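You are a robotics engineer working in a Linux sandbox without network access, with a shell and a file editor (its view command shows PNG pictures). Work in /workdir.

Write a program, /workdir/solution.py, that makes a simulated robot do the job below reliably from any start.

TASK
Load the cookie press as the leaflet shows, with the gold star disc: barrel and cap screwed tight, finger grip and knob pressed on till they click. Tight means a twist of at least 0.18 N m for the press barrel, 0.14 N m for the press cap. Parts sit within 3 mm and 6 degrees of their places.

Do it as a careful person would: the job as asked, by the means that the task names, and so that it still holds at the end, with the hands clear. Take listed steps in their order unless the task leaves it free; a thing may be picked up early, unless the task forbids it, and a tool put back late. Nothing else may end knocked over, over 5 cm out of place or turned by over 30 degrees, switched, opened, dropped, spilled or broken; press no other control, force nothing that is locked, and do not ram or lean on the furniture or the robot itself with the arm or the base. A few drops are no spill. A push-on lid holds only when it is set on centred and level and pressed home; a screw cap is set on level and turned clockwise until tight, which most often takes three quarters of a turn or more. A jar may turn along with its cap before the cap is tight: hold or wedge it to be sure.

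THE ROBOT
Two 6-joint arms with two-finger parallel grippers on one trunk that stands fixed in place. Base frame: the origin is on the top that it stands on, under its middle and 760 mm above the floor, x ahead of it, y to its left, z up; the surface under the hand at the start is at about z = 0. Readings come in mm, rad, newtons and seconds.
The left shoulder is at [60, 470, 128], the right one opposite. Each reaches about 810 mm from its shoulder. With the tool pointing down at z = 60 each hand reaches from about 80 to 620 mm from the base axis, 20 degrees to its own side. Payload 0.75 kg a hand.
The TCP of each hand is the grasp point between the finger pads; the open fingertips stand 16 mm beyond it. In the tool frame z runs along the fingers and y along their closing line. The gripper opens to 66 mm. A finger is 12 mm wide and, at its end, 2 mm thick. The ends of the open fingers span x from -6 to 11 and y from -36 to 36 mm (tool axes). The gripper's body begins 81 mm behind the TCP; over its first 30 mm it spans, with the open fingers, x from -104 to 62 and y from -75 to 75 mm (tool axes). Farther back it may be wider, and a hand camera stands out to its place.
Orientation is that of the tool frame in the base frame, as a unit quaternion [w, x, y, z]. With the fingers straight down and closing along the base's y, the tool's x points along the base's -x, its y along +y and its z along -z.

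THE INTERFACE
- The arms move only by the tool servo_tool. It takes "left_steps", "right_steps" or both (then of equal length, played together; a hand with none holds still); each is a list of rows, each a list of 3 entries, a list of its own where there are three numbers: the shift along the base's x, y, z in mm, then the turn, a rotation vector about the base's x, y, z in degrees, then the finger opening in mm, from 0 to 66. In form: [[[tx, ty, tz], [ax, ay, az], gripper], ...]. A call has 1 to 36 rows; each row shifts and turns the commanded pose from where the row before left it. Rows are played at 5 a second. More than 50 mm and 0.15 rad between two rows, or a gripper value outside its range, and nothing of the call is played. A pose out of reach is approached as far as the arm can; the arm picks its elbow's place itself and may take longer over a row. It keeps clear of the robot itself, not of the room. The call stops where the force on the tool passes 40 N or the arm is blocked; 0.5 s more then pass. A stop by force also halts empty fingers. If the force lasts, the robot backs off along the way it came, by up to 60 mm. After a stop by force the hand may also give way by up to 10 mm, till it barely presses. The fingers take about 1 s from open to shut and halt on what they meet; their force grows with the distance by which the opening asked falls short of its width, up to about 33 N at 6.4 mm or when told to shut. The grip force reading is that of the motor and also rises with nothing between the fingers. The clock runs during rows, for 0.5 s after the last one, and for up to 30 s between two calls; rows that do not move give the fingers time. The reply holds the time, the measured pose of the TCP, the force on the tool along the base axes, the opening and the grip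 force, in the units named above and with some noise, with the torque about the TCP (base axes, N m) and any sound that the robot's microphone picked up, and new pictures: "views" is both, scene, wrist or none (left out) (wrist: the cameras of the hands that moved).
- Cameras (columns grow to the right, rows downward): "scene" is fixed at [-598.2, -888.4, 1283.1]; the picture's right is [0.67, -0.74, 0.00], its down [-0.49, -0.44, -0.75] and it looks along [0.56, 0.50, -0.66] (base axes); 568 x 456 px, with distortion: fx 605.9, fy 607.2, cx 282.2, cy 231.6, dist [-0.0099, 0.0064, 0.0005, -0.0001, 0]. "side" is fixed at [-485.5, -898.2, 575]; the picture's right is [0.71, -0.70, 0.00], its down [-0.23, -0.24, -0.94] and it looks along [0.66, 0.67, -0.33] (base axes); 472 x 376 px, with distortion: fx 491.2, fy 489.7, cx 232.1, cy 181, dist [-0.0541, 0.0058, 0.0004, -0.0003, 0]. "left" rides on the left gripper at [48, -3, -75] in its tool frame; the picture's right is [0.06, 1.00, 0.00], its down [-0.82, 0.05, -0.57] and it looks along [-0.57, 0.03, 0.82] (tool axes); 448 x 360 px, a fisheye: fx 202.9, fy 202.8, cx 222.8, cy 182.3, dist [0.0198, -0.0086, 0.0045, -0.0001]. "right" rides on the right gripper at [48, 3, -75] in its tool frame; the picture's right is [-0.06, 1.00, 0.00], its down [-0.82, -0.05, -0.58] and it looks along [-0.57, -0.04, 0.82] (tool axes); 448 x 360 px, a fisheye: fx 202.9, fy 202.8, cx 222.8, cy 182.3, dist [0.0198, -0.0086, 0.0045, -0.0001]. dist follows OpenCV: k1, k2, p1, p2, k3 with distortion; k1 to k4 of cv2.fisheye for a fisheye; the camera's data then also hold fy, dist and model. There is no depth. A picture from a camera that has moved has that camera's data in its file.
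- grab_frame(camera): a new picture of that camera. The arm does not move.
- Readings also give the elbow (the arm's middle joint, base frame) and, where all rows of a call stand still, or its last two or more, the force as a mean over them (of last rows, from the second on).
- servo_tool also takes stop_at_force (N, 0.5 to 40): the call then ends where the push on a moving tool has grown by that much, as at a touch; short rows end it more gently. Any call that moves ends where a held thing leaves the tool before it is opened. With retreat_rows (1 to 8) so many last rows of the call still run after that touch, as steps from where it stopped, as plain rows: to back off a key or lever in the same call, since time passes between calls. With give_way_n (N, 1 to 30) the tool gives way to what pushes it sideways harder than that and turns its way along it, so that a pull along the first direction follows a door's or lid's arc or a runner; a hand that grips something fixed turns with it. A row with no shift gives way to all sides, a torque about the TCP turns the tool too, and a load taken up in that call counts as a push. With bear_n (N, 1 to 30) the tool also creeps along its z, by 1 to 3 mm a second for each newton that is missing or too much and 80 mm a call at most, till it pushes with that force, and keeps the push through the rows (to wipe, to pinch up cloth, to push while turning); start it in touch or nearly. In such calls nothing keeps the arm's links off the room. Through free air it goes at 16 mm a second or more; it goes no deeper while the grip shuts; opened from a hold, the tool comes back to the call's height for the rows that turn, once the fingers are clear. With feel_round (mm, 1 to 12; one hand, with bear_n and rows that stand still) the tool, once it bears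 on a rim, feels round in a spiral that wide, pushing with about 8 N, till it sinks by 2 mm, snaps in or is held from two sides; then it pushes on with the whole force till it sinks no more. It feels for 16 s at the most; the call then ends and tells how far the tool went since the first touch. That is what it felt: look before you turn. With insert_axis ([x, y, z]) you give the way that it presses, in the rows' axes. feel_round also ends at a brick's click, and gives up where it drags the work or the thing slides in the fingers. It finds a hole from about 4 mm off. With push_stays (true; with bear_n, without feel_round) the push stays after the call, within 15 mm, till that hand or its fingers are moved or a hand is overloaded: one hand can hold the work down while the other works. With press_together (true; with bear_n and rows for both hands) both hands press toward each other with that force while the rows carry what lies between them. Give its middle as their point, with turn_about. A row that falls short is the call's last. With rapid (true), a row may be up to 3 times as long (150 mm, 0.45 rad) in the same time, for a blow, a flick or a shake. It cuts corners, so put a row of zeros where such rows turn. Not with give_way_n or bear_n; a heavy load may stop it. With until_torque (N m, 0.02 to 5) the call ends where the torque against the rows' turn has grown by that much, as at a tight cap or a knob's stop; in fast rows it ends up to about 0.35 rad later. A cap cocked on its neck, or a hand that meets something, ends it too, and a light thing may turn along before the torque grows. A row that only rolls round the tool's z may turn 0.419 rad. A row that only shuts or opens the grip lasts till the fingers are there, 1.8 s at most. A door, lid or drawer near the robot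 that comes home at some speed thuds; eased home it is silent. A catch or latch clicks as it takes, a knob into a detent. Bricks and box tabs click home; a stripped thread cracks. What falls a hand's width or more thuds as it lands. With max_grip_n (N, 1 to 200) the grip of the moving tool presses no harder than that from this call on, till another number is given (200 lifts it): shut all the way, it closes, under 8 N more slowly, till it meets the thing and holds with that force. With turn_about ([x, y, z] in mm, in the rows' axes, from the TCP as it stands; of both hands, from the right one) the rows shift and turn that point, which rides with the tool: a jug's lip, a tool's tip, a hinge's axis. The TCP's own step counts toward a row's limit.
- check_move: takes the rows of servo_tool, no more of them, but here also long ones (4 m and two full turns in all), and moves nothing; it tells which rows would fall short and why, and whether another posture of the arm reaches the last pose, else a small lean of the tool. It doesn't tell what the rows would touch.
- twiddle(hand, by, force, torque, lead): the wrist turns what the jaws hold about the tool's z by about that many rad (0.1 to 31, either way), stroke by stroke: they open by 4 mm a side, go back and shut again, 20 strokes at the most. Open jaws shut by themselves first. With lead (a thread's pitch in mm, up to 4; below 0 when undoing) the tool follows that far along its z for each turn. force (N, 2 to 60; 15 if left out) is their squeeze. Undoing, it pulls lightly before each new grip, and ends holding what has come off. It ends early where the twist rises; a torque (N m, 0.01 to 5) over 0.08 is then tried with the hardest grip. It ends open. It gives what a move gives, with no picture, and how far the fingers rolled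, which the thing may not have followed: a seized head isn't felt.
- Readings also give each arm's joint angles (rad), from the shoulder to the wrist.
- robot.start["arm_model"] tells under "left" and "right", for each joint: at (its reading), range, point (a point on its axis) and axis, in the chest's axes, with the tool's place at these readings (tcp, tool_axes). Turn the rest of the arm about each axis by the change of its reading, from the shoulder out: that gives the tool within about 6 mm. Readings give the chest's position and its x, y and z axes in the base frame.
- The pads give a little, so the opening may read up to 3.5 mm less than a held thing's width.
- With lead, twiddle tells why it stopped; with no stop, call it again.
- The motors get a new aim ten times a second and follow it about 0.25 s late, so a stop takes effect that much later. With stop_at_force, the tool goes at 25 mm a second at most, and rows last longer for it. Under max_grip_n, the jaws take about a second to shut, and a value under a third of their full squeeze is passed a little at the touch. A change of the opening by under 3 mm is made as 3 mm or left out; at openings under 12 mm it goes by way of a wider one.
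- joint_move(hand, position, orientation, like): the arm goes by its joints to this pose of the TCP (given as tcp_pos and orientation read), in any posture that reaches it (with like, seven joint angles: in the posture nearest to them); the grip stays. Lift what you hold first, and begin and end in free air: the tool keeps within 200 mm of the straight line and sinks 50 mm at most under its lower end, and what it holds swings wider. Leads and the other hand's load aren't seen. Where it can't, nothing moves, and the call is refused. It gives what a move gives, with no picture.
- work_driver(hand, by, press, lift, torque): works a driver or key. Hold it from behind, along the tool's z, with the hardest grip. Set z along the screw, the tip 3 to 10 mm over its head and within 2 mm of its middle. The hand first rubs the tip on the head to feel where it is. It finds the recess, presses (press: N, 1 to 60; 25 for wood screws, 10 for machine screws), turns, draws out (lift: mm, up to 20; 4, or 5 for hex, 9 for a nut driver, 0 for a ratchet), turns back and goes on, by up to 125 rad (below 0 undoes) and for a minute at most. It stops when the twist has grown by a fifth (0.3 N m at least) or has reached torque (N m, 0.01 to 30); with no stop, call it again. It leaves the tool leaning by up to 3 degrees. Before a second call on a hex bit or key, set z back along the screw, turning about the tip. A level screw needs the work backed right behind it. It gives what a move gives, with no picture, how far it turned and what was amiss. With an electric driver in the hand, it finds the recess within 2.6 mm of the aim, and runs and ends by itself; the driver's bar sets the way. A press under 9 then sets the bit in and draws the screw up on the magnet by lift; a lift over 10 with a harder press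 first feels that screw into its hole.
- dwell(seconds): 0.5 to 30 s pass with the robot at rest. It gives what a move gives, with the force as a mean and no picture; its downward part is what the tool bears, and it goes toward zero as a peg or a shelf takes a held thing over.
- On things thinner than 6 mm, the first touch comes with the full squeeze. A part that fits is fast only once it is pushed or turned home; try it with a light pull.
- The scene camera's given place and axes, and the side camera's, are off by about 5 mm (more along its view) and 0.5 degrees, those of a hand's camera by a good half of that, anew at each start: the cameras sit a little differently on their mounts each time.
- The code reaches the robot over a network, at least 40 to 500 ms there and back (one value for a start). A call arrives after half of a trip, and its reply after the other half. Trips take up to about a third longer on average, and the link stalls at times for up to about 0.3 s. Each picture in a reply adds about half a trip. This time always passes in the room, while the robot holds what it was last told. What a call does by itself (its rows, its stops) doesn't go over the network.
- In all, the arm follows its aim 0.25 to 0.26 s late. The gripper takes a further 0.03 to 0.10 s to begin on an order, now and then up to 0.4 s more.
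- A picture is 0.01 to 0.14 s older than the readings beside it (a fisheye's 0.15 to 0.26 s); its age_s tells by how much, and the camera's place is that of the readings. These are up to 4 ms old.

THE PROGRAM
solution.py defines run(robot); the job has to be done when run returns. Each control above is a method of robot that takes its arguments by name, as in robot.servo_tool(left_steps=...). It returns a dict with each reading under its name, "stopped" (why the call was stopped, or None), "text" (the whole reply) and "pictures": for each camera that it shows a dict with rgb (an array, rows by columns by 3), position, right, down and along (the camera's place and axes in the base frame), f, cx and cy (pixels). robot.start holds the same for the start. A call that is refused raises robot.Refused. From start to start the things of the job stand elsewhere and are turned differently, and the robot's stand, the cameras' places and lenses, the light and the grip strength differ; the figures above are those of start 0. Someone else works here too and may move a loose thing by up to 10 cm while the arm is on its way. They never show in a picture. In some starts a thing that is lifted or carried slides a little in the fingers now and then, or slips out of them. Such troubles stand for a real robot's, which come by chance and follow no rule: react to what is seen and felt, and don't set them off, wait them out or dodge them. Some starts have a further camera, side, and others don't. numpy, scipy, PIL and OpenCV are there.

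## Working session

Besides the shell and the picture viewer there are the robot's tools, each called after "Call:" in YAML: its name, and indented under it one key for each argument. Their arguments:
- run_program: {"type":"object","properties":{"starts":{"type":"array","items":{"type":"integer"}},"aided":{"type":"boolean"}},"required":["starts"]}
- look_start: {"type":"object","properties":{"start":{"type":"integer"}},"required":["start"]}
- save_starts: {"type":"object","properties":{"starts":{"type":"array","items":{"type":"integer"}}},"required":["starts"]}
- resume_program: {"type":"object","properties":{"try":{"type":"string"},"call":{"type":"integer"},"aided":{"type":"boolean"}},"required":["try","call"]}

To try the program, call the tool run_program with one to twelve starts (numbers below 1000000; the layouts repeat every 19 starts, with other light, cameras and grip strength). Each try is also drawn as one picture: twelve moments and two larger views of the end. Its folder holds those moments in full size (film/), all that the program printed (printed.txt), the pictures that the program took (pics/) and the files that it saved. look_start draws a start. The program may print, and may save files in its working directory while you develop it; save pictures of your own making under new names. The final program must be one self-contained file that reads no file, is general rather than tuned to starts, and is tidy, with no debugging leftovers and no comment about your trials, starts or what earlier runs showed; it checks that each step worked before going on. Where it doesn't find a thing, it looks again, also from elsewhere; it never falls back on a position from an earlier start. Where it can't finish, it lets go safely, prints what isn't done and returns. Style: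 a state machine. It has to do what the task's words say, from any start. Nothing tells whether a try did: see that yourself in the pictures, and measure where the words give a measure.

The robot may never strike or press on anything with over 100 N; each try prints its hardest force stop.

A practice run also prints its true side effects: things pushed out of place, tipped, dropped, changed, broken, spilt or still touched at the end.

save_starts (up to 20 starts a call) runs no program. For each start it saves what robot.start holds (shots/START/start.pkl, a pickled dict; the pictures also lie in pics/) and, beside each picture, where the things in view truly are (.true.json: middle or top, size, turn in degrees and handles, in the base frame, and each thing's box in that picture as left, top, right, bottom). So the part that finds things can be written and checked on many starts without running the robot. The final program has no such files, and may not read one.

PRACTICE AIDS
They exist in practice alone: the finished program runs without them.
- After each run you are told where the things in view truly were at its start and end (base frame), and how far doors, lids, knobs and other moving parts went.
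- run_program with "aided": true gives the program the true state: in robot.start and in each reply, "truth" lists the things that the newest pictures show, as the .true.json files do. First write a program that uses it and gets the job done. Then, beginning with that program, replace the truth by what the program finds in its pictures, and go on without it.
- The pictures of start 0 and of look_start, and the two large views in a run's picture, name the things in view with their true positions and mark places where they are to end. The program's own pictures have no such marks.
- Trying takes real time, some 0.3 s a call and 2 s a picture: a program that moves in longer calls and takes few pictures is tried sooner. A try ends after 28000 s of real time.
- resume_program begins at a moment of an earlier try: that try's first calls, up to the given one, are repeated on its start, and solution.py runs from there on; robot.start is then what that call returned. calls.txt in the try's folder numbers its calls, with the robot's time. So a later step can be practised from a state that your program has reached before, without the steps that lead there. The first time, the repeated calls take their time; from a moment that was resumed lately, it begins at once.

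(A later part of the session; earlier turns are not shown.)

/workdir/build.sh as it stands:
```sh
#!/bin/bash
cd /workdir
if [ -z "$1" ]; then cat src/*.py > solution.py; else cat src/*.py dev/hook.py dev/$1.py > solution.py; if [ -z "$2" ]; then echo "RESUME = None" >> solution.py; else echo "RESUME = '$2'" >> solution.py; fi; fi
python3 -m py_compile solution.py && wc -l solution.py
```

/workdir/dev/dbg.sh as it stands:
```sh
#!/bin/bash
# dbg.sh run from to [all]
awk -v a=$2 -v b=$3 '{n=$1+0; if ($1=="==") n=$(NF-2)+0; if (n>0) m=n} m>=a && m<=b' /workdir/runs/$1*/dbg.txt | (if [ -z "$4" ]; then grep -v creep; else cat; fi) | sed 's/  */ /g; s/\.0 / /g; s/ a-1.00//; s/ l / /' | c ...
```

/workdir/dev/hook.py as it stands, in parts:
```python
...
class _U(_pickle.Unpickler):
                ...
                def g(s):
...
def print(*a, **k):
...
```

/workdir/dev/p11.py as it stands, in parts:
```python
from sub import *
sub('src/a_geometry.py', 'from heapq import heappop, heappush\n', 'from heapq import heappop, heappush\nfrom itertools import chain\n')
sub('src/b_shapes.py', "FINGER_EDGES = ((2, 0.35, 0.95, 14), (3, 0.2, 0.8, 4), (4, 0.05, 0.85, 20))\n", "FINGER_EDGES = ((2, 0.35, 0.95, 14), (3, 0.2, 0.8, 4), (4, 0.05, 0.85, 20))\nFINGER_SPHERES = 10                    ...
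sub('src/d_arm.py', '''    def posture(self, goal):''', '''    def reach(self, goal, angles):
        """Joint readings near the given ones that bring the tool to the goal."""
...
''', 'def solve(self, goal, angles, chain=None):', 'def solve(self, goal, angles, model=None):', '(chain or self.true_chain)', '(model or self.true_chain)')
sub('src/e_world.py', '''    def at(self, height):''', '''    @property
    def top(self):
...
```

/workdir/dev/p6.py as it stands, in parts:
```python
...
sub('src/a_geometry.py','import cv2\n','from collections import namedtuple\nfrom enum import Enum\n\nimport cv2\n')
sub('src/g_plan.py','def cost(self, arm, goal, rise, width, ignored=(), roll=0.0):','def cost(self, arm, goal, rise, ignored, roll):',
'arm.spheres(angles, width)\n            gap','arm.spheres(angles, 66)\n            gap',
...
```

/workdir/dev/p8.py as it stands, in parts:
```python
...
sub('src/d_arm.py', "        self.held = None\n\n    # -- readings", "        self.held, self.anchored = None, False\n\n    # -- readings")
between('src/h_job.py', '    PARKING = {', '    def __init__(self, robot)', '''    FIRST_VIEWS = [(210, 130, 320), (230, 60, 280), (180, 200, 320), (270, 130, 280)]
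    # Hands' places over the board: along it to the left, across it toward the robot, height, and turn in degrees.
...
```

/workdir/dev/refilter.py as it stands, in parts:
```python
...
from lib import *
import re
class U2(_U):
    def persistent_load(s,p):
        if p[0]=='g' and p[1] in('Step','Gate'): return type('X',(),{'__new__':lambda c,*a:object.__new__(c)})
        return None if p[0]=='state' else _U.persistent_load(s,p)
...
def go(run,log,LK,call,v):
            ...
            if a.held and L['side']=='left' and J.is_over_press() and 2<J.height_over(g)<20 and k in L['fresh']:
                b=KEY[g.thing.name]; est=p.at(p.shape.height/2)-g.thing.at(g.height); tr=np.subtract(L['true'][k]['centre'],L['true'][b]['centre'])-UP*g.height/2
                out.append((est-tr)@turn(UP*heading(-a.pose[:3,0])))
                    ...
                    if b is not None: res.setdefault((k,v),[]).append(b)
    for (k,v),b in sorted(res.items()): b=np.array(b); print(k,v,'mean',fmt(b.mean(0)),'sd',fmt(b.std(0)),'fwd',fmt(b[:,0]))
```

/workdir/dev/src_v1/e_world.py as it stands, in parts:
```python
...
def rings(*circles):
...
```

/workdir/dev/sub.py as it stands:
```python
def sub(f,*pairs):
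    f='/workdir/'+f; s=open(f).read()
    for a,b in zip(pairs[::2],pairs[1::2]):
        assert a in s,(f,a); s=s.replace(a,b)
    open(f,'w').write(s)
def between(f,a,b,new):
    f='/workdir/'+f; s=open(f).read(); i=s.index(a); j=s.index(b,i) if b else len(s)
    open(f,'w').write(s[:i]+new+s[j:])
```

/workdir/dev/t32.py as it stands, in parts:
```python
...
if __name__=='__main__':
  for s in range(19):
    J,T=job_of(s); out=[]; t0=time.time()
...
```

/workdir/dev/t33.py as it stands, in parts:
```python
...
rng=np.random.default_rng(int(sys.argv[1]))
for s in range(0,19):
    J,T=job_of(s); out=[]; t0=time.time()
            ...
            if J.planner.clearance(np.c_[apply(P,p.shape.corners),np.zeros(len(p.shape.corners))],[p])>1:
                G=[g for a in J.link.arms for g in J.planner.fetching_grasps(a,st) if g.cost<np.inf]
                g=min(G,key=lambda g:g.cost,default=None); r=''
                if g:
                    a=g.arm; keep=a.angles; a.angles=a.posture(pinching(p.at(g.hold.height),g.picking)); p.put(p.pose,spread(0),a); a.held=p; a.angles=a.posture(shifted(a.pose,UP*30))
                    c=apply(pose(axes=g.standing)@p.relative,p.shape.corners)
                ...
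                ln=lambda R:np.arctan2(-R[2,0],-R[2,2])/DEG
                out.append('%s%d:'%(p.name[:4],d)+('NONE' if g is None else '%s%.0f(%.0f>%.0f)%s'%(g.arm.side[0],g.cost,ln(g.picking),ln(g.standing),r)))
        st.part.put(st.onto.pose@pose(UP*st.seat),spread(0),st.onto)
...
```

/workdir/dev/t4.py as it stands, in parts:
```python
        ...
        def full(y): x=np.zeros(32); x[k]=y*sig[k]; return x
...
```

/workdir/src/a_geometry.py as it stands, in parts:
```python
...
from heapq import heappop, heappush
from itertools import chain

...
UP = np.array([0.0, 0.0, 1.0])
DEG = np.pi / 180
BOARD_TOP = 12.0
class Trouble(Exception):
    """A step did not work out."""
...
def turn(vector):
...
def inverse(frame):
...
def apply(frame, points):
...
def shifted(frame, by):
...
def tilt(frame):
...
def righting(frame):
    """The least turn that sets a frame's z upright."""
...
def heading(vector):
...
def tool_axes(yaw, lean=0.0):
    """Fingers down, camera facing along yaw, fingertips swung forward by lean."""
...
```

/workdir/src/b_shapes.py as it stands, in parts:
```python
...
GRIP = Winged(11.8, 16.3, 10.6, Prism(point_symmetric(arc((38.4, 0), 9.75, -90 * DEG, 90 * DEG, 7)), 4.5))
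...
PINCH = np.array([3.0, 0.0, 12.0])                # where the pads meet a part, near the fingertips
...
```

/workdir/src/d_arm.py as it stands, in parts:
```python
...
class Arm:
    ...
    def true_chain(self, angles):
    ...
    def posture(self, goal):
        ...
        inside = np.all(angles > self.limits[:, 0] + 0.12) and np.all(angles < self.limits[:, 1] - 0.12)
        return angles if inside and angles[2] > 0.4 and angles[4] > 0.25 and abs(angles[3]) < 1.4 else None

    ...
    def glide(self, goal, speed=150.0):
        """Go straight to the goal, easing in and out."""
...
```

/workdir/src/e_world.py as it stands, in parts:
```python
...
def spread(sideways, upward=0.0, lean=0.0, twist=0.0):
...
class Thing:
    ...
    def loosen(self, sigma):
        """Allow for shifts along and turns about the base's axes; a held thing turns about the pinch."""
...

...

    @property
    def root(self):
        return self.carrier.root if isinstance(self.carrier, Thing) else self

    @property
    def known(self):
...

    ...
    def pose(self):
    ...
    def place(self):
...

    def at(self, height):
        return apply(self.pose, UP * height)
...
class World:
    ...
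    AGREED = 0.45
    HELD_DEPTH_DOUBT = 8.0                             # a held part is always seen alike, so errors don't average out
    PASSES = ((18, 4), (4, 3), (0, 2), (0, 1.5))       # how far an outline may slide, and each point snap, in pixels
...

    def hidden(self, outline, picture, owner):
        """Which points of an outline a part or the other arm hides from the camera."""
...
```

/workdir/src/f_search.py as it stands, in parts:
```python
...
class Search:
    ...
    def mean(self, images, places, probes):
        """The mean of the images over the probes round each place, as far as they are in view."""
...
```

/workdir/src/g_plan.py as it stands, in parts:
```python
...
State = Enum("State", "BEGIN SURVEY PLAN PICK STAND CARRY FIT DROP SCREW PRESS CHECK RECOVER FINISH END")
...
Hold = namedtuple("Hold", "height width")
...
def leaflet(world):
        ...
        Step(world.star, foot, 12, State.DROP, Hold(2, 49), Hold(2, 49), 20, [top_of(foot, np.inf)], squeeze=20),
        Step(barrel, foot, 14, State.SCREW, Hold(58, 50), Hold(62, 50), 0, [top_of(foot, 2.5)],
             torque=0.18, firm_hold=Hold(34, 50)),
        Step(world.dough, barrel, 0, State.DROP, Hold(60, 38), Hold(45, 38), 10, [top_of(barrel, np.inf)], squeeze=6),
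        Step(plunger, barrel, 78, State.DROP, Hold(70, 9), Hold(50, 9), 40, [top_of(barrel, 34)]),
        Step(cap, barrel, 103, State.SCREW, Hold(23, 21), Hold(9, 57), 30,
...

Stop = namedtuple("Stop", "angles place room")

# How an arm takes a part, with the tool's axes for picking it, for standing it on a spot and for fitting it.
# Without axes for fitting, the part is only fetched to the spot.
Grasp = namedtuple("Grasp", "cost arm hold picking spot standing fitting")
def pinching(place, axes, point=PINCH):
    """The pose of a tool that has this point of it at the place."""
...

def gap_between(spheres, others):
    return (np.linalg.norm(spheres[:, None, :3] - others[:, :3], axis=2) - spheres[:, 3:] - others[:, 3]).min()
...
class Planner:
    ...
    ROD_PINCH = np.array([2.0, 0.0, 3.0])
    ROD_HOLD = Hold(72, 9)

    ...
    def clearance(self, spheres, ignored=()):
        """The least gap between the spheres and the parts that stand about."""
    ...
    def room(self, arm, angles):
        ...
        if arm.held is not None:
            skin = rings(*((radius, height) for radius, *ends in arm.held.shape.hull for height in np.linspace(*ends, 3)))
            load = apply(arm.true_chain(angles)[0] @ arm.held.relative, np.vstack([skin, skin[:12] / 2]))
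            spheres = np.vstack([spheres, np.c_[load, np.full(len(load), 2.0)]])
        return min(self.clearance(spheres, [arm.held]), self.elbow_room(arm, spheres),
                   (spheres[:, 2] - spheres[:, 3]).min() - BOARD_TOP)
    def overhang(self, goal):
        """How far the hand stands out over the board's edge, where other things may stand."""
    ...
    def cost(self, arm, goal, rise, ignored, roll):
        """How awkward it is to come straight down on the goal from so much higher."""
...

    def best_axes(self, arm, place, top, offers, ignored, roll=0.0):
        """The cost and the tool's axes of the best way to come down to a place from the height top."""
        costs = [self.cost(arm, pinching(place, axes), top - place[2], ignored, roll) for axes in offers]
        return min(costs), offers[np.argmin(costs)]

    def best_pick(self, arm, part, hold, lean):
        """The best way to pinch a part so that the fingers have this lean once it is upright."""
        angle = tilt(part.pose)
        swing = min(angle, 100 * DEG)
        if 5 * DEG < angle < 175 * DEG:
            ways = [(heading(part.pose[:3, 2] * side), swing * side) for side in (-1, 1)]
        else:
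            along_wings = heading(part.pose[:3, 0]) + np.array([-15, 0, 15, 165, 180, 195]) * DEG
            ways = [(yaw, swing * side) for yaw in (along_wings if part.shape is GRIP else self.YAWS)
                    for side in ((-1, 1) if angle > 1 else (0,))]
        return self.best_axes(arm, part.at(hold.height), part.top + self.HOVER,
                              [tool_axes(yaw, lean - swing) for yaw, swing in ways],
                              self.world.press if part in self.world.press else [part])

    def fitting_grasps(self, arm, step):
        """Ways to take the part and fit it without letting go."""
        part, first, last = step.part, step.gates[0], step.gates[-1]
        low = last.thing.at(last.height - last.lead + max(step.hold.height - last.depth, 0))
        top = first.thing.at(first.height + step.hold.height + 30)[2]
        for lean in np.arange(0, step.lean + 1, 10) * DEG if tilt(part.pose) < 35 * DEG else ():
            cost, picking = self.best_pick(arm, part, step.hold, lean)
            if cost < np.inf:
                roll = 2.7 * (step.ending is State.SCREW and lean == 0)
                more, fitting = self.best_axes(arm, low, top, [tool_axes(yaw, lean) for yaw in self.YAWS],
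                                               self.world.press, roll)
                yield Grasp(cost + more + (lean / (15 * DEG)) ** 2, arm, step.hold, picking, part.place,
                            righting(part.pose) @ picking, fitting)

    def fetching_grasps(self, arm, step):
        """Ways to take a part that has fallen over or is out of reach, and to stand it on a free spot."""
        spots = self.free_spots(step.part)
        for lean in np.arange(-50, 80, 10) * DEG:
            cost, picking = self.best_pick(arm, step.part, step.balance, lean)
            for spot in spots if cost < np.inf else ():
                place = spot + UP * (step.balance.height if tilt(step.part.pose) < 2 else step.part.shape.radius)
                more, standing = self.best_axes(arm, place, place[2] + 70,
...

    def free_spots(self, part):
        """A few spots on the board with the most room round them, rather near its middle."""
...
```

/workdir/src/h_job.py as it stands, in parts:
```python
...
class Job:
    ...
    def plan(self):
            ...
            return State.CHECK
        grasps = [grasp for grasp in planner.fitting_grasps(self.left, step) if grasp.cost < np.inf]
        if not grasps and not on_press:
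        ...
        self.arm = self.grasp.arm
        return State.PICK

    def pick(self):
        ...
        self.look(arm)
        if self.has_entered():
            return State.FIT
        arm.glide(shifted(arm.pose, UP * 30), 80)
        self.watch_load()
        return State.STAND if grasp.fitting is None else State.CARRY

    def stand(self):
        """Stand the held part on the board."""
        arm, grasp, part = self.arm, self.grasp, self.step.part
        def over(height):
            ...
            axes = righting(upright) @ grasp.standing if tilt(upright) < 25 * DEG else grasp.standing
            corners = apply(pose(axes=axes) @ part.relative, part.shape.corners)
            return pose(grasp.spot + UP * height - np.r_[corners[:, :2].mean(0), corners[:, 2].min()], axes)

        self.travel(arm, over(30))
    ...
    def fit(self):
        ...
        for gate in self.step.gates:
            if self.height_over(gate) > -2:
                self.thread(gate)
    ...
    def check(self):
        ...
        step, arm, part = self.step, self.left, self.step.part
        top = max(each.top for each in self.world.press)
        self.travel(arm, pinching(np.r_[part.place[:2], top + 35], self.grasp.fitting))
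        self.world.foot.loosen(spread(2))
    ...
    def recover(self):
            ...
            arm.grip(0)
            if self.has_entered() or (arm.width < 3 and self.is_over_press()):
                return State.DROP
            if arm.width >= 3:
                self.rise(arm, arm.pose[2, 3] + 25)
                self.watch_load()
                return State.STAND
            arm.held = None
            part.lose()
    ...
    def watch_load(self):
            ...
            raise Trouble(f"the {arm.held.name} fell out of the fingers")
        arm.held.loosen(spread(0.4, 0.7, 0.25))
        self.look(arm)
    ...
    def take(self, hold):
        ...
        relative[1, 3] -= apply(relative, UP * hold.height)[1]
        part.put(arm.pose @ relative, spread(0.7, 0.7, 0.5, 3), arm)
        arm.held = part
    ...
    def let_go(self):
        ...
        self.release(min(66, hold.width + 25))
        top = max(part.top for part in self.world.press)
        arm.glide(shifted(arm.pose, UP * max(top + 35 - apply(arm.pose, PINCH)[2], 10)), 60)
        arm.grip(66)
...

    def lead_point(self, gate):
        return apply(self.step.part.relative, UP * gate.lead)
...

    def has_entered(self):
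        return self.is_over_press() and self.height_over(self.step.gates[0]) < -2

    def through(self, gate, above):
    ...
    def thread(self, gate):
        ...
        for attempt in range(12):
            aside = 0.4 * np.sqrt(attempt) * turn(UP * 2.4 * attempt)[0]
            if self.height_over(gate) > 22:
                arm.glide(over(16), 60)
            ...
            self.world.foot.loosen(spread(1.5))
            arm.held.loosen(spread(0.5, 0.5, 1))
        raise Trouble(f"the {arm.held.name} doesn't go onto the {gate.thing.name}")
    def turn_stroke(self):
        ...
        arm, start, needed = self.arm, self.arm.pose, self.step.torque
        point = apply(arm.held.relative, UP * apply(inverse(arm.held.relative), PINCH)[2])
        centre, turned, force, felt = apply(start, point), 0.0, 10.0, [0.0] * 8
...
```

```bash
cd /workdir/dev && sed -i 's/^import re/import re\nfrom lib import _U/' refilter.py
(OMP_NUM_THREADS=1 python3 refilter.py '0[12][90]_start[1-3]?' grip,knob old a b e > /tmp/o1.txt 2>&1 & OMP_NUM_THREADS=1 python3 refilter.py '0[12][90]_start[1-3]?' star,barrel,cap,plunger old b; wait; cat /tmp/o1.txt)
```

```text
Traceback (most recent call last):
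  File "/workdir/dev/refilter.py", line 56, in <module>
    b=go(run,log,LK,int(m[2]),V[v])
  File "/workdir/dev/refilter.py", line 19, in go
    J=revive(run,f'{call}_PICK',log); w=J.world; st=J.step; p=st.part; a=J.left; w.HELD_DEPTH_DOUBT=v[0]; first=True; arrived=False; out=[]; k=KEY[p.name]
  File "/workdir/dev/refilter.py", line 10, in revive
    u=U2(open(f'/workdir/runs/{run}/ck/{name}.pkl','rb')); u.robot=None; O=u.load()[0]
                                                                           ~~~~~~^^
  File "/workdir/dev/refilter.py", line 8, in persistent_load
    return None if p[0]=='state' else _U.persistent_load(s,p)
                                      ~~~~~~~~~~~~~~~~~~^^^^^
  File "<string>", line 30, in persistent_load
KeyError: 'Patch'Traceback (most recent call last):
  File "/workdir/dev/refilter.py", line 56, in <module>
    b=go(run,log,LK,int(m[2]),V[v])
  File "/workdir/dev/refilter.py", line 19, in go
    J=revive(run,f'{call}_PICK',log); w=J.world; st=J.step; p=st.part; a=J.left; w.HELD_DEPTH_DOUBT=v[0]; first=True; arrived=False; out=[]; k=KEY[p.name]
  File "/workdir/dev/refilter.py", line 10, in revive
    u=U2(open(f'/workdir/runs/{run}/ck/{name}.pkl','rb')); u.robot=None; O=u.load()[0]
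                                                                           ~~~~~~^^
  File "/workdir/dev/refilter.py", line 8, in persistent_load
    return None if p[0]=='state' else _U.persistent_load(s,p)
                                      ~~~~~~~~~~~~~~~~~~^^^^^
  File "<string>", line 30, in persistent_load
KeyError: 'Patch'
```

```bash
cd /workdir/dev && sed -i "s/in('Step','Gate')/in('Step','Gate','Patch')/" refilter.py
(OMP_NUM_THREADS=1 python3 refilter.py '0[12][90]_start[1-3]?' grip,knob old a b e > /tmp/o1.txt 2>&1 & OMP_NUM_THREADS=1 python3 refilter.py '0[12][90]_start[1-3]?' star,barrel,cap,plunger old b 2>&1 | tail; wait; tail /tmp/o1.txt)
```

```text
Traceback (most recent call last):
  File "/workdir/dev/refilter.py", line 56, in <module>
    b=go(run,log,LK,int(m[2]),V[v])
  File "/workdir/dev/refilter.py", line 19, in go
    J=revive(run,f'{call}_PICK',log); w=J.world; st=J.step; p=st.part; a=J.left; w.HELD_DEPTH_DOUBT=v[0]; first=True; arrived=False; out=[]; k=KEY[p.name]
  File "/workdir/dev/refilter.py", line 13, in revive
    for o,n in zip(old,new): n.base=o.base; n.carrier=new[old.index(o.carrier)] if o.carrier is not None else None
                                                          ~~~~~~~~~^^^^^^^^^^^
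ValueError: <lib.Arm object at 0x7fe8d70caf10> is not in list
grip a mean [-0.1 0.0 -0.2] sd [0.4 0.3 0.2] fwd [-0.2 -0.5 -0.7 0.5 0.2 -0.3 0.0]
grip b mean [-0.1 0.0 -0.2] sd [0.4 0.3 0.2] fwd [-0.2 -0.4 -0.8 0.4 0.1 -0.3 0.0]
grip e mean [-0.0 0.0 -0.3] sd [0.3 0.3 0.3] fwd [0.3 -0.3 -0.5 0.5 0.1 -0.2 -0.0]
grip old mean [-0.3 0.1 0.0] sd [0.9 0.3 0.8] fwd [-0.2 -1.3 -0.1 0.9 0.4 -0.1 -1.8]
knob a mean [1.3 -0.2 0.7] sd [0.5 0.4 1.0] fwd [0.7 1.8 1.2 1.7]
knob b mean [0.8 -0.2 1.2] sd [0.4 0.4 0.7] fwd [0.3 1.0 0.6 1.4]
knob e mean [0.9 -0.2 1.2] sd [0.4 0.4 0.6] fwd [0.4 0.9 0.7 1.4]
knob old mean [0.2 -0.2 1.8] sd [0.5 0.5 0.6] fwd [-0.5 0.4 0.0 0.9]
```

```bash
cd /workdir/dev && python3 - <<'EOF'
from sub import *
sub('dev/refilter.py','if o.carrier is not None else None','if o.carrier in old else None',
"est=p.at(p.shape.height/2)-g.thing.at(g.height); tr=np.subtract(L['true'][k]['centre'],L['true'][b]['centre'])-UP*g.height/2","est=p.at(p.shape.height/2)-g.thing.at(g.height/2); tr=np.subtract(L['true'][k]['centre'],L['true'][b]['centre'])",
"e=(8,","f=(1.5,(.5,.2,.5,3),(.15,.3,.25)),e=(8,")
EOF
(OMP_NUM_THREADS=1 python3 refilter.py '0[12][90]_start[1-3]?' grip,knob,dough old b e f > /tmp/o1.txt 2>&1 & OMP_NUM_THREADS=1 python3 refilter.py '0[12][90]_start[1-3]?' star,barrel,cap,plunger old b f 2>&1 | tail -12; wait; tail -12 /tmp/o1.txt)
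```

```text
barrel b mean [-0.1 -0.0 -0.3] sd [0.8 0.6 2.3] fwd [-1.5 0.2 -0.2 -0.3 -0.1 -0.7 0.0 -0.1 -0.3 0.4 1.9]
barrel f mean [-0.2 0.1 0.2] sd [0.5 0.5 1.3] fwd [-1.5 0.2 -0.3 -0.3 -0.0 -0.8 -0.0 -0.2 -0.3 0.4 0.2]
barrel old mean [-0.4 0.1 1.2] sd [0.5 0.4 0.4] fwd [-1.3 0.0 -0.2 -0.5 -0.4 -1.2 -0.2 -0.6 -0.5 0.5 -0.2]
cap b mean [0.0 0.1 -0.2] sd [0.4 0.5 0.4] fwd [-0.0 -0.1 -0.6 0.1 0.5 -0.2 0.6]
cap f mean [-0.1 0.1 0.3] sd [0.4 0.5 0.4] fwd [-0.2 -0.3 -0.7 -0.1 0.4 -0.4 0.4]
cap old mean [-0.2 0.1 0.6] sd [0.4 0.5 0.3] fwd [-0.4 -0.4 -0.8 -0.2 0.3 -0.4 0.2]
plunger b mean [0.0 -0.0 -2.3] sd [0.4 0.4 1.1] fwd [0.2 -0.2 0.1 -0.1 0.1 0.7 -0.9 0.1 0.1]
plunger f mean [-0.2 0.0 -1.0] sd [0.4 0.4 0.4] fwd [-0.1 -0.0 -0.3 -0.2 -0.1 0.6 -1.1 -0.2 -0.0]
plunger old mean [-0.3 0.0 -0.7] sd [0.5 0.3 0.6] fwd [-0.4 -0.1 -0.8 -0.2 0.1 0.6 -1.2 -0.6 -0.3]
star b mean [0.1 0.0 1.0] sd [0.4 0.4 0.6] fwd [-0.3 -0.1 0.1 0.6 0.3 0.6 -0.3 0.1 0.0 0.9 -0.5]
star f mean [0.0 0.0 1.2] sd [0.3 0.4 0.4] fwd [-0.2 -0.1 0.0 0.4 0.2 0.4 -0.4 0.2 -0.0 0.5 -0.6]
star old mean [-0.3 -0.0 1.5] sd [0.3 0.4 0.2] fwd [-0.6 -0.2 -0.5 0.1 -0.2 0.2 -0.7 0.1 -0.5 -0.1 -0.9]
dough b mean [0.1 0.0 -0.7] sd [0.4 0.4 0.8] fwd [0.6 0.2 -0.5 0.2 -0.5 0.4 0.4 0.5 0.5 -0.5]
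dough e mean [0.1 -0.0 -0.6] sd [0.4 0.4 0.6] fwd [0.5 0.2 -0.4 0.2 -0.7 0.4 0.2 0.6 0.4 -0.5]
dough f mean [0.1 -0.0 -0.6] sd [0.4 0.4 0.5] fwd [0.4 0.2 -0.4 0.2 -0.6 0.5 0.2 0.6 0.4 -0.5]
dough old mean [0.0 -0.0 -0.6] sd [0.5 0.4 0.4] fwd [0.2 0.1 -0.2 0.3 -1.0 0.5 0.0 0.6 0.2 -0.4]
grip b mean [-0.2 0.0 -0.2] sd [0.4 0.3 0.2] fwd [-0.2 -0.5 -0.8 0.4 0.1 -0.3 0.0]
grip e mean [-0.0 0.0 -0.3] sd [0.3 0.3 0.3] fwd [0.3 -0.4 -0.5 0.5 0.1 -0.2 -0.0]
grip f mean [-0.1 0.0 -0.3] sd [0.4 0.3 0.2] fwd [-0.1 -0.6 -0.4 0.6 0.2 -0.2 -0.0]
grip old mean [-0.3 0.1 0.0] sd [0.9 0.3 0.8] fwd [-0.2 -1.4 -0.1 0.9 0.3 -0.1 -1.8]
knob b mean [0.6 0.3 1.2] sd [0.6 0.7 0.7] fwd [0.0 1.4 0.1 1.0]
knob e mean [0.6 0.4 1.2] sd [0.5 0.7 0.6] fwd [0.0 1.3 0.2 1.1]
knob f mean [0.5 0.4 1.3] sd [0.6 0.7 0.7] fwd [-0.2 1.2 0.1 1.0]
knob old mean [-0.0 0.4 1.8] sd [0.7 0.8 0.6] fwd [-0.8 0.7 -0.5 0.5]
```

```bash
cd /workdir/dev && sed -i "s/'fwd',fmt(b\[:,0\]))/'fwd',fmt(b[:,0]),'z',fmt(b[:,2]))/; s/f=(1.5,/g=(0,(.5,.2,.5,3),(.15,.3,.25)),f=(1.5,/" refilter.py && OMP_NUM_THREADS=1 python3 refilter.py '0[12][90]_start[1-3]?' barrel f g; for r in ../runs/0[12][90]_start[1-3]?; do python3 - $r <<'EOF'
import sys,re,numpy as np
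prev=None
for l in open(sys.argv[1]+'/dbg.txt'):
    m=re.match(r'(\d+) look (\w+) .*rel \[(.*)\]',l)
    if m:
        v=np.array(m[3].split(),float)
        if prev and prev[0]==m[2] and (abs(v-prev[1])>[2,2,2,2.5,2.5]).any(): print(sys.argv[1][-11:],m[1],m[2],prev[1],v)
        prev=(m[2],v)
    elif ' look ' in l: prev=None
EOF
done
```

```text
barrel f mean [-0.2 0.1 0.2] sd [0.5 0.5 1.3] fwd [-1.5 0.2 -0.3 -0.3 -0.0 -0.8 -0.0 -0.2 -0.3 0.4 0.2] z [0.6 0.9 1.0 0.5 -0.0 0.3 0.3 0.9 0.7 0.3 -3.7]
barrel g mean [-0.3 0.1 0.6] sd [0.6 0.4 0.9] fwd [-1.4 -0.0 -0.4 -0.2 -0.3 -1.2 0.0 -0.6 -0.4 0.4 0.5] z [0.5 0.7 1.6 0.3 0.9 1.4 0.2 1.3 1.2 0.3 -1.9]
019_start24 34 star [ 2.9 -0.5 12.7 -1.1  0.8] [ 4.3 -0.3 14.8  2.2  0.5]
020_start24 73 barrel [ 2.1 -0.1 69.4  0.9 -0. ] [  5.5  -0.  128.9   0.2  -0.5]
020_start24 75 barrel [  5.5  -0.  128.9   0.2  -0.5] [  6.2   0.3 126.8   0.5  -0.2]Traceback (most recent call last):
  File "<stdin>", line 6, in <module>
ValueError: could not convert string to float: '25.5]'
Traceback (most recent call last):
  File "<stdin>", line 6, in <module>
ValueError: could not convert string to float: '26.1]'
Traceback (most recent call last):
  File "<stdin>", line 6, in <module>
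ValueError: could not convert string to float: '25.8]'
Traceback (most recent call last):
  File "<stdin>", line 6, in <module>
ValueError: could not convert string to float: '25.9]'
Traceback (most recent call last):
  File "<stdin>", line 6, in <module>
ValueError: could not convert string to float: '25.9]'
Traceback (most recent call last):
  File "<stdin>", line 6, in <module>
ValueError: could not convert string to float: '26.7]'
Traceback (most recent call last):
  File "<stdin>", line 6, in <module>
ValueError: could not convert string to float: '25.9]'
Traceback (most recent call last):
  File "<stdin>", line 6, in <module>
ValueError: could not convert string to float: '26.4]'
Traceback (most recent call last):
  File "<stdin>", line 6, in <module>
ValueError: could not convert string to float: '26.0]'
Traceback (most recent call last):
  File "<stdin>", line 6, in <module>
ValueError: could not convert string to float: '26.1]'
```

```bash
cd /workdir/dev && cat > slides.py <<'EOF'
import sys,re,glob,numpy as np
for r in sorted(glob.glob('/workdir/runs/'+sys.argv[1])):
  prev=None
  for l in open(r+'/dbg.txt'):
    m=re.match(r'(\d+) look (\w+) .* rel \[([^\]]*)\]',l)
    if m:
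        v=np.array(m[3].split(),float)
        if prev and prev[0]==m[2] and (abs(v-prev[1])>[2,2,2,2.5,2.5]).any(): print(r.split('/')[-1],m[1],m[2],prev[1],v)
        prev=(m[2],v)
    elif ' look ' in l: prev=None
EOF
python3 slides.py '0[12][90]_start[1-3]?'; ./dbg.sh 020_start24 66 100 | cut -c1-180
```

```text
019_start24 34 star [ 2.9 -0.5 12.7 -1.1  0.8] [ 4.3 -0.3 14.8  2.2  0.5]
020_start24 73 barrel [ 2.1 -0.1 69.4  0.9 -0. ] [  5.5  -0.  128.9   0.2  -0.5]
020_start24 75 barrel [  5.5  -0.  128.9   0.2  -0.5] [  6.2   0.3 126.8   0.5  -0.2]
67 look barrel [321.7 139.8 12.0] t0 a0.65 (true [321 135 12] y-100 t0) 
68 grip 0 200 force 33 F [-1.1 2.2 2.4] Tz -0.04 w 50.2 
69 look barrel [321.4 139.4 12.1] t0.4 a0.81 (true [321 135 12] y-100 t0) foot [223.7 39.2 12.0] t0 a0.93 (true [222 36 12] y-100 t0) rel [2.2 -0.1 69.4 0.8 -0.0]
70 glide [322 138 105] [0.8 -1.2 6.1] yaw -60 lean 0 F [1.1 -0.4 -4.1] Tz -0.01 w 50.2 
71 look barrel [320.2 140.9 35.9] t0.1 a0.79 (true [320 136 35] y-100 t1) foot [223.7 39.2 12.0] t0 a0.90 (true [222 36 12] y-100 t0) rel [2.1 -0.1 69.4 0.9 -0.0]
== CARRY barrel t 89 call 71 cpu 13
72 glide [323 138 139] [-0.6 0.7 -1.0] yaw -60 lean 1 F [0.5 -0.9 -0.3] Tz 0.01 w 50.4 
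73 look barrel [318.5 144.2 10.5] t0.9 a0.54 (true [318 140 15] y-103 t0) foot [223.7 39.2 12.0] t0 a0.87 (true [222 36 12] y-100 t0) rel [5.5 -0 128.9 0.2 -0.5]
74 glide [285 116 167] [1 0.3 1.1] yaw -60 lean 1 F [0.6 -0.3 -5.1] Tz -0.06 w 50.2 
75 look barrel [280.5 123.1 40.7] t0.4 a0.72 (true [280 119 43] y-103 t0) foot [223.7 39.2 12.0] t0 a0.80 (true [222 36 12] y-100 t0) rel [6.2 0.3 126.8 0.5 -0.2]
76 glide [249 95 198] [-0.1 0.3 -0.6] yaw -60 lean 1 F [1.1 -1.5 -4.7] Tz -0.01 w 50.2 
77 look barrel [244.8 102 72.5] t0.3 a0.67 (true [244 98 74] y-103 t0) foot [223.7 39.2 12.0] t0 a0.78 (true [222 36 12] y-100 t0) rel [6.4 0.1 126 0.6 -0.2]
78 glide [223 46 201] [-0 -0.5 -2.9] yaw 84 lean 1 F [-2.9 6.3 -3.8] Tz 0.01 w 50.2 
79 look barrel [224 39.4 75.2] t1 a0.82 (true [222 35 75] y41 t1) foot [223.7 39.2 12.0] t0 a0.64 (true [222 36 12] y-100 t0) rel [6.5 0.1 125.6 0.6 -0.2]
80 look barrel [224 39.3 75.4] t1 a0.85 (true [222 35 75] y41 t1) foot [223.8 39.2 12.0] t0 a0.63 (true [222 36 12] y-100 t0) rel [6.5 0 125.5 0.7 -0.2]
== FIT barrel t 103 call 80 cpu 15
81 glide [223 46 177] [0.9 0.5 3.7] yaw 84 lean 1 F [2.6 -7.7 0.1] Tz 0.01 w 50.2 
82 look barrel [222.9 39.4 51.2] t0.4 a0.80 (true [221 36 51] y40 t1) foot [223.8 39.2 12.0] t0 a0.60 (true [222 36 12] y-100 t0) rel [6.5 -0.1 125.4 0.7 -0.2]
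87 look barrel [223.5 39.3 41.0] t0.2 a0.77 (true [222 36 41] y41 t0) foot [223.8 39.2 12.0] t0 a0.56 (true [222 36 12] y-100 t0) rel [6.5 -0.1 125.3 0.7 -0.2]
== SCREW barrel t 119 call 96 cpu 16
```

```bash
cd /workdir/dev && python3 - <<'EOF'
from sub import *
sub('src/e_world.py','HELD_DEPTH_DOUBT = 8.0 ','HELD_DEPTH_DOUBT = 2.0 ')
sub('src/d_arm.py','abs(angles[3]) < 1.4','abs(angles[3]) < 2.1')
sub('src/g_plan.py','Hold(62, 50)','Hold(76, 50)','Hold(45, 38)','Hold(50, 38)','Hold(50, 9)','Hold(72, 9)','np.arange(-50, 80, 10)','np.arange(-50, 91, 10)')
sub('src/h_job.py','spread(0.7, 0.7, 0.5, 3), arm)','spread(0.5, 0.2, 0.5, 3), arm)','arm.held.loosen(spread(0.4, 0.7, 0.25))','arm.held.loosen(spread(0.15, 0.3, 0.25))',
'arm.held.loosen(spread(0.5, 0.5, 1))','arm.held.loosen(spread(0, lean=1))',
'''        if self.has_entered():
            return State.FIT''','''        if self.has_passed(self.step.gates[0]):
            return State.FIT''',
'''        self.watch_load()
        self.travel(self.arm, self.through(first, first.lead + 30))
''','''        self.watch_load()
        if self.held_height() > self.step.hold.height + 12:
            raise Trouble(f"the {self.step.part.name} slid in the fingers")
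        self.travel(self.arm, self.through(first, first.lead + 30))
''',
'            if self.height_over(gate) > -2:','            if not self.has_passed(gate):',
'''            if self.has_entered() or (arm.width < 3 and self.is_over_press()):
                return State.DROP
            if arm.width >= 3:
                self.rise(arm, arm.pose[2, 3] + 25)
                self.watch_load()
                return State.STAND
''','''            if self.has_passed(self.step.gates[-1]) or (arm.width < 3 and self.is_over_press()):
                return State.DROP
            if arm.width >= 3:
                self.watch_load()
                below = self.world.press_top if self.is_over_press() else BOARD_TOP
                self.rise(arm, arm.pose[2, 3] + below + 30 - part.bottom)
                return State.STAND
''',
'''    def has_entered(self):
        return self.is_over_press() and self.height_over(self.step.gates[0]) < -2
''','''    def has_passed(self, gate):
        return self.is_over_press() and self.height_over(gate) < -1.5
''',
'''    def lead_point(self, gate):''','''    def held_height(self):
        return apply(inverse(self.step.part.relative), PINCH)[2]

    def lead_point(self, gate):''',
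'UP * apply(inverse(arm.held.relative), PINCH)[2])','UP * self.held_height())',
'''        top = max(each.top for each in self.world.press)
        self.travel(arm, pinching(np.r_[part.place[:2], top + 35], self.grasp.fitting))''','''        self.travel(arm, pinching(np.r_[part.place[:2], self.world.press_top + 25], self.grasp.fitting))''',
'''        top = max(part.top for part in self.world.press)
        arm.glide(shifted(arm.pose, UP * max(top + 35 - apply(arm.pose, PINCH)[2], 10)), 60)''','''        arm.glide(shifted(arm.pose, UP * max(self.world.press_top + 25 - apply(arm.pose, PINCH)[2], 10)), 60)''',
'''            aside = 0.4 * np.sqrt(attempt) * turn(UP * 2.4 * attempt)[0]
''','''            spiral = np.sqrt(attempt) * turn(UP * 2.4 * attempt)[0]
            aside = turn(UP * heading(arm.pose[:3, 0])) @ (spiral * [0.55, 0.3, 0])    # the camera errs most in depth
''')
sub('src/e_world.py','''    def at(self, height):''','''    @property
    def bottom(self):
        return apply(self.pose, self.shape.corners)[:, 2].min()

    def at(self, height):''','''    def hidden(self, outline''','''    @property
    def press_top(self):
        return max(part.top for part in self.press)

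    def hidden(self, outline''')
EOF
OMP_NUM_THREADS=1 python3 t33.py 0
```

```text
0 15s barr90:NONE doug90:l49(-10>80)2 plun100:r109(-10>90)2 cap90:r45(-40>50)2 fing180:r36(-30>70)2 knob90:r35(-30>60)1
1 11s doug90:l25(-20>70)2 cap90:r14(-50>40)2 fing180:l10(50>-50)2 knob90:r79(-30>60)1
2 9s barr90:l53(-0>90)2 doug90:NONE plun100:NONE cap90:NONE fing180:l34(-30>70)2 knob90:r16(-30>60)1
3 25s barr90:l92(-0>90)2 doug90:l5(-20>70)2 plun100:NONE cap90:r64(-30>60)3 fing180:l11(50>-50)2 knob180:r10(-40>60)2
4 11s barr90:NONE doug90:l43(-10>80)2 cap90:r8(-40>50)2 fing180:l40(-30>70)2 knob90:NONE
5 11s doug90:l8(-20>70)2 plun100:r86(-10>90)3 cap90:NONE fing180:l39(-30>70)2 knob90:r21(-30>60)1
6 31s barr90:l18(-20>70)2 doug90:l43(-20>70)2 cap143:l55(-30>70)3 fing180:l21(-30>70)2 knob90:r79(-30>60)1
7 12s barr90:l89(-10>80)2 doug90:l6(-20>70)2 plun100:NONE cap90:r6(50>-40)3 fing180:l32(-30>70)2 knob90:r19(-30>60)1
8 24s barr90:l57(-0>90)2 doug90:l104(-10>80)1 plun100:l106(-10>90)2 cap90:l69(-30>60)NOWAY fing180:l51(-30>70)2 knob90:r99(-30>60)1
9 14s barr90:l107(-0>90)2 doug90:l54(-10>80)2 plun100:r41(-20>80)2 cap143:r6(50>-50)2 fing180:r24(-40>60)2 knob90:r23(-30>60)1
10 20s barr90:NONE doug90:l49(-10>80)2 plun100:NONE cap90:r31(-40>50)2 fing180:l26(-30>70)2 knob180:r10(-40>60)2
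11 11s barr90:l68(-0>90)2 doug90:l36(-10>80)2 plun100:NONE cap143:NONE fing180:l48(-30>70)2 knob90:r28(-30>60)1
12 11s barr90:l64(-0>90)2 doug90:l37(-20>70)2 plun100:NONE cap90:r22(-40>50)2 fing180:l21(-40>60)2 knob90:r31(-30>60)1
13 18s barr90:l15(-10>80)3 doug90:l31(-20>70)2 cap90:r9(-40>50)1 fing180:l35(-30>70)2 knob90:r28(-30>60)1
14 17s barr90:l57(-20>70)2 doug90:l32(-20>70)2 plun100:l82(-10>90)2 cap90:r5(50>-40)2 fing180:l16(50>-50)2 knob90:r95(-30>60)1
15 9s barr90:l6(-20>70)2 doug90:l7(-20>70)2 cap90:NONE fing180:l19(-40>60)2 knob90:r64(-30>60)1
16 18s doug90:l98(-10>80)2 cap180:r5(50>-50)2 fing180:l27(-30>70)2 knob90:r71(-30>60)1
17 14s barr90:l27(-20>70)3 doug90:l7(-20>70)2 plun100:NONE cap143:r9(-40>60)2 fing180:l49(-30>70)2 knob90:r49(-30>60)1
18 16s barr90:l73(-0>90)2 doug90:l15(-20>70)2 plun100:NONE cap90:r24(-40>50)2 fing180:l37(-30>70)2 knob68:l11(28>-40)1
```

```bash
cd /workdir/dev && python3 - <<'EOF'
from sub import *
between('src/g_plan.py','    def best_axes(','    def free_spots(','''    def best_axes(self, arm, place, top, offers, ignored, roll=0.0):
        """The best of the offered axes for a tool that comes down to a place from the height top."""
        return cheapest(Choice(self.cost(arm, pinching(place, axes), top - place[2], ignored, roll), axes)
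                        for axes in offers)

    def best_pick(self, arm, part, where, hold, lean, swing):
        """The best axes for pinching a part so that the fingers have this lean after a swing toward upright."""
        if 5 * DEG < tilt(where) < 175 * DEG:
            ways = [(heading(where[:3, 2] * side), side) for side in (-1, 1)]
        else:
            along_wings = heading(where[:3, 0]) + np.array([-15, 0, 15, 165, 180, 195]) * DEG
            ways = product(along_wings if part.shape is GRIP else self.YAWS, (-1, 1) if swing > 1 else (0,))
        return self.best_axes(arm, apply(where, UP * hold.height),
                              apply(where, part.shape.corners)[:, 2].max() + self.HOVER,
                              [tool_axes(yaw, lean - swing * side) for yaw, side in ways],
                              self.world.press if part in self.world.press else [part])

    def fitting_grasps(self, arm, step):
        """Ways to take the part and fit it without letting go."""
        part, first, last = step.part, step.gates[0], step.gates[-1]
        low = last.thing.at(last.height - last.lead + max(step.hold.height - last.depth, 0))
        top = first.thing.at(first.height + step.hold.height + 30)[2]
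        for lean in np.arange(0, step.lean + 1, 10) * DEG if tilt(part.pose) < 35 * DEG else ():
            pick = self.best_pick(arm, part, part.pose, step.hold, lean, tilt(part.pose))
            if pick.cost < np.inf:
                fit = self.best_axes(arm, low, top, [tool_axes(yaw, lean) for yaw in self.YAWS], self.world.press,
                                     roll=2.7 * (step.ending is State.SCREW and lean == 0))
                yield Grasp(pick.cost + fit.cost + (lean / (15 * DEG)) ** 2, arm, step.hold, pick.axes, part.place,
                            righting(part.pose) @ pick.axes, fit.axes)

    def fetching_grasps(self, step):
        """Ways to stand up a part that has fallen over or is out of reach, or to lay it more handily first."""
        part, hold, spots = step.part, step.balance, self.free_spots(step.part)
        swing = min(tilt(part.pose), 100 * DEG)
        height = UP * (hold.height if tilt(part.pose) < 120 * DEG else part.shape.radius)
        stands = []
        for arm, lean in product(self.world.arms, np.arange(-50, 91, 10) * DEG):
            offers = [tool_axes(yaw, lean) for yaw in self.YAWS[::2]]
            choices = [self.best_axes(arm, spot + height, spot[2] + height[2] + 70, offers, [part]) for spot in spots]
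            best = np.argmin([choice.cost for choice in choices])
            if choices[best].cost < np.inf and abs(abs(lean) - swing) < 65 * DEG:
                stands.append((arm, lean, spots[best], choices[best]))

        def standing_grasps(where):
            for arm, lean, spot, stand in stands:
                pick = self.best_pick(arm, part, where, hold, lean, swing)
                yield Grasp(pick.cost + stand.cost, arm, hold, pick.axes, spot, stand.axes, None)

        yield from standing_grasps(part.pose)
        for grasp, where in self.laying_grasps(part, hold, spots) if 35 * DEG < tilt(part.pose) < 175 * DEG else ():
            yield grasp._replace(cost=grasp.cost + 10 + cheapest(standing_grasps(where)).cost)

    def laying_grasps(self, part, hold, spots):
        """Ways to lay a lying part down elsewhere, each with the pose that it then has."""
        under = underside(part.shape, part.pose)
        for arm in self.world.arms:
            pick = cheapest(self.best_pick(arm, part, part.pose, hold, lean * DEG, 0) for lean in (-15, 0, 15, 30))
            for spot, yaw in product(spots, self.YAWS[::3]) if pick.cost < np.inf else ():
                move = pose(spot, turn(UP * yaw)) @ pose(-under)
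                place = apply(move, part.at(hold.height))
                lay = self.best_axes(arm, place, place[2] + 70, [move[:3, :3] @ pick.axes], [part])
                if lay.cost < np.inf and self.clearance(skin(part.shape, move @ part.pose), [part]) > 10:
                    yield Grasp(pick.cost + lay.cost, arm, hold, pick.axes, spot, lay.axes, None), move @ part.pose

''')
sub('src/g_plan.py','''Stop = namedtuple("Stop", "angles place room")
''','''Stop = namedtuple("Stop", "angles place room")
Choice = namedtuple("Choice", "cost axes")
''','''def gap_between(''','''def cheapest(choices):
    return min(choices, key=lambda choice: choice.cost, default=Choice(np.inf, None))


def underside(shape, where):
    """The point under a part's middle, level with its lowest corner."""
    corners = apply(where, shape.corners)
    return np.r_[apply(where, UP * shape.height / 2)[:2], corners[:, 2].min()]


def skin(shape, where):
    """Small spheres that stand for a part."""
    points = rings(*((radius, height) for radius, *ends in shape.hull for height in np.linspace(*ends, 3)))
    points = apply(where, np.vstack([points, points[:12] / 2]))
    return np.c_[points, np.full(len(points), 2.0)]


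def gap_between(''')
between('src/g_plan.py','            skin = rings(','        return min(self.clearance(spheres, [arm.held])','''            spheres = np.vstack([spheres, skin(arm.held.shape, arm.true_chain(angles)[0] @ arm.held.relative)])
''')
sub('src/a_geometry.py','import chain','import chain, product')
between('src/h_job.py','        grasps = [grasp for grasp in planner.fitting','        return State.PICK','''        grasp = cheapest(planner.fitting_grasps(self.left, step))
        if grasp.cost == np.inf and not on_press:
            self.setbacks += 1
            self.park(self.left)
            grasp = cheapest(planner.fetching_grasps(step))
        if grasp.cost == np.inf:
            raise Trouble(f"the {step.part.name} is out of reach")
        self.arm, self.grasp = grasp.arm, grasp
''')
sub('src/h_job.py','''            corners = apply(pose(axes=axes) @ part.relative, part.shape.corners)
            return pose(grasp.spot + UP * height - np.r_[corners[:, :2].mean(0), corners[:, 2].min()], axes)
''','''            return pose(grasp.spot + UP * height - underside(part.shape, pose(axes=axes) @ part.relative), axes)
''','part.bottom','underside(part.shape, part.pose)[2]')
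sub('src/e_world.py','''    @property
    def bottom(self):
        return apply(self.pose, self.shape.corners)[:, 2].min()

''','')
sub('dev/t33.py',"G=[g for a in J.link.arms for g in J.planner.fetching_grasps(a,st) if g.cost<np.inf]","G=[g for g in J.planner.fetching_grasps(st) if g.cost<np.inf]","range(0,19)","range(int(sys.argv[1]),19,4)","'%s%.0f(%.0f>%.0f)%s'%(g.arm.side[0],g.cost,ln(g.picking),ln(g.standing),r)","'%s%.0f(%.0f>%.0f)%s oh%.0f'%(g.arm.side[0],g.cost,ln(g.picking),ln(g.standing),r,oh)","a=g.arm; keep","oh=J.planner.overhang(pinching(p.at(g.hold.height),g.picking)); a=g.arm; keep")
EOF
(OMP_NUM_THREADS=1 python3 t33.py 2 > /tmp/o1.txt 2>&1 & OMP_NUM_THREADS=1 python3 t33.py 0; wait; cat /tmp/o1.txt)
```

```text
0 46s barr90:NONE doug90:l22(30>30)2 oh38 plun100:r38(-15>-15)1 oh58 cap90:r28(-0>-0)2 oh35 fing180:r36(-30>70)2 oh87 knob90:r35(-30>60)1 oh93
4 31s doug90:l19(30>30)1 oh24 cap90:l40(15>15)2 oh3 fing180:r9(50>-50)2 oh33 knob90:NONE
8 45s barr90:l23(-15>-15)2 oh55 doug90:l17(15>15)1 oh-27 plun100:NONE cap90:l40(-15>-15)1 oh29 fing180:l40(-30>70)2 oh94 knob90:r16(-30>60)1 oh56
12 40s barr90:l28(-15>-15)2 oh63 doug90:l6(-20>70)2 oh8 plun100:NONE cap90:l36(-15>-15)4 oh6 fing180:r9(50>-50)2 oh33 knob180:r10(-40>60)2 oh11
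16 36s barr90:NONE doug90:l22(30>30)2 oh44 cap90:r8(50>-40)2 oh14 fing180:l34(-30>70)2 oh85 knob90:l22(15>15)4 oh-16
2 45s barr90:NONE doug90:l23(30>30)2 oh46 plun100:r34(-0>-0)2 oh39 cap90:r31(15>15)1 oh0 fing180:r9(50>-50)2 oh40 knob180:r10(-40>60)2 oh12
6 57s barr90:l17(15>15)3 oh17 doug90:l22(30>30)2 oh48 plun100:NONE cap90:l40(-40>50)4 oh101 fing180:l51(-30>70)2 oh110 knob180:r10(-40>60)2 oh-10
10 41s barr90:l9(-10>80)3 oh39 doug90:l24(30>30)2 oh46 cap180:r7(50>-50)2 oh-1 fing180:l42(-30>70)2 oh98 knob90:NONE
14 42s barr90:l9(-10>80)3 oh39 doug90:l17(15>15)1 oh-26 plun100:NONE cap180:r7(50>-50)2 oh-10 fing180:l24(-30>70)2 oh65 knob90:r99(-30>60)1 oh157
18 42s barr90:l24(-15>-15)2 oh58 doug90:l22(-15>-15)1 oh50 plun100:NONE cap180:r6(50>-50)2 oh4 fing180:l11(-40>60)NOWAY oh42 knob90:NONE
```

```bash
cd /workdir && cd dev && sed -i 's/for s in range(19):/for s in range(0,19,9):/' t32.py && OMP_NUM_THREADS=1 python3 t32.py && cd .. && ./build.sh e11 && python3 -m pyflakes solution.py 2>/dev/null | head; df -h /workdir | tail -1
```

```text
0 4.5s star:0/l0 barr:0/l0 doug:0/l0 plun:4/l30 cap:1/l10 fing:11/l20 knob:7/l40
9 missing {'clover'}
9 5.2s star:0/l0 barr:0/l0 doug:0/l0 plun:2/l20 cap:0/l0 fing:12/l20 knob:4/l30
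18 missing {'clover'}
18 6.1s star:0/l0 barr:0/l0 doug:0/l0 plun:0/l0 cap:0/l0 fing:11/l20 knob:1/l10
1986 solution.py
/dev/vda        252G  3.5G   78G   5% /
```

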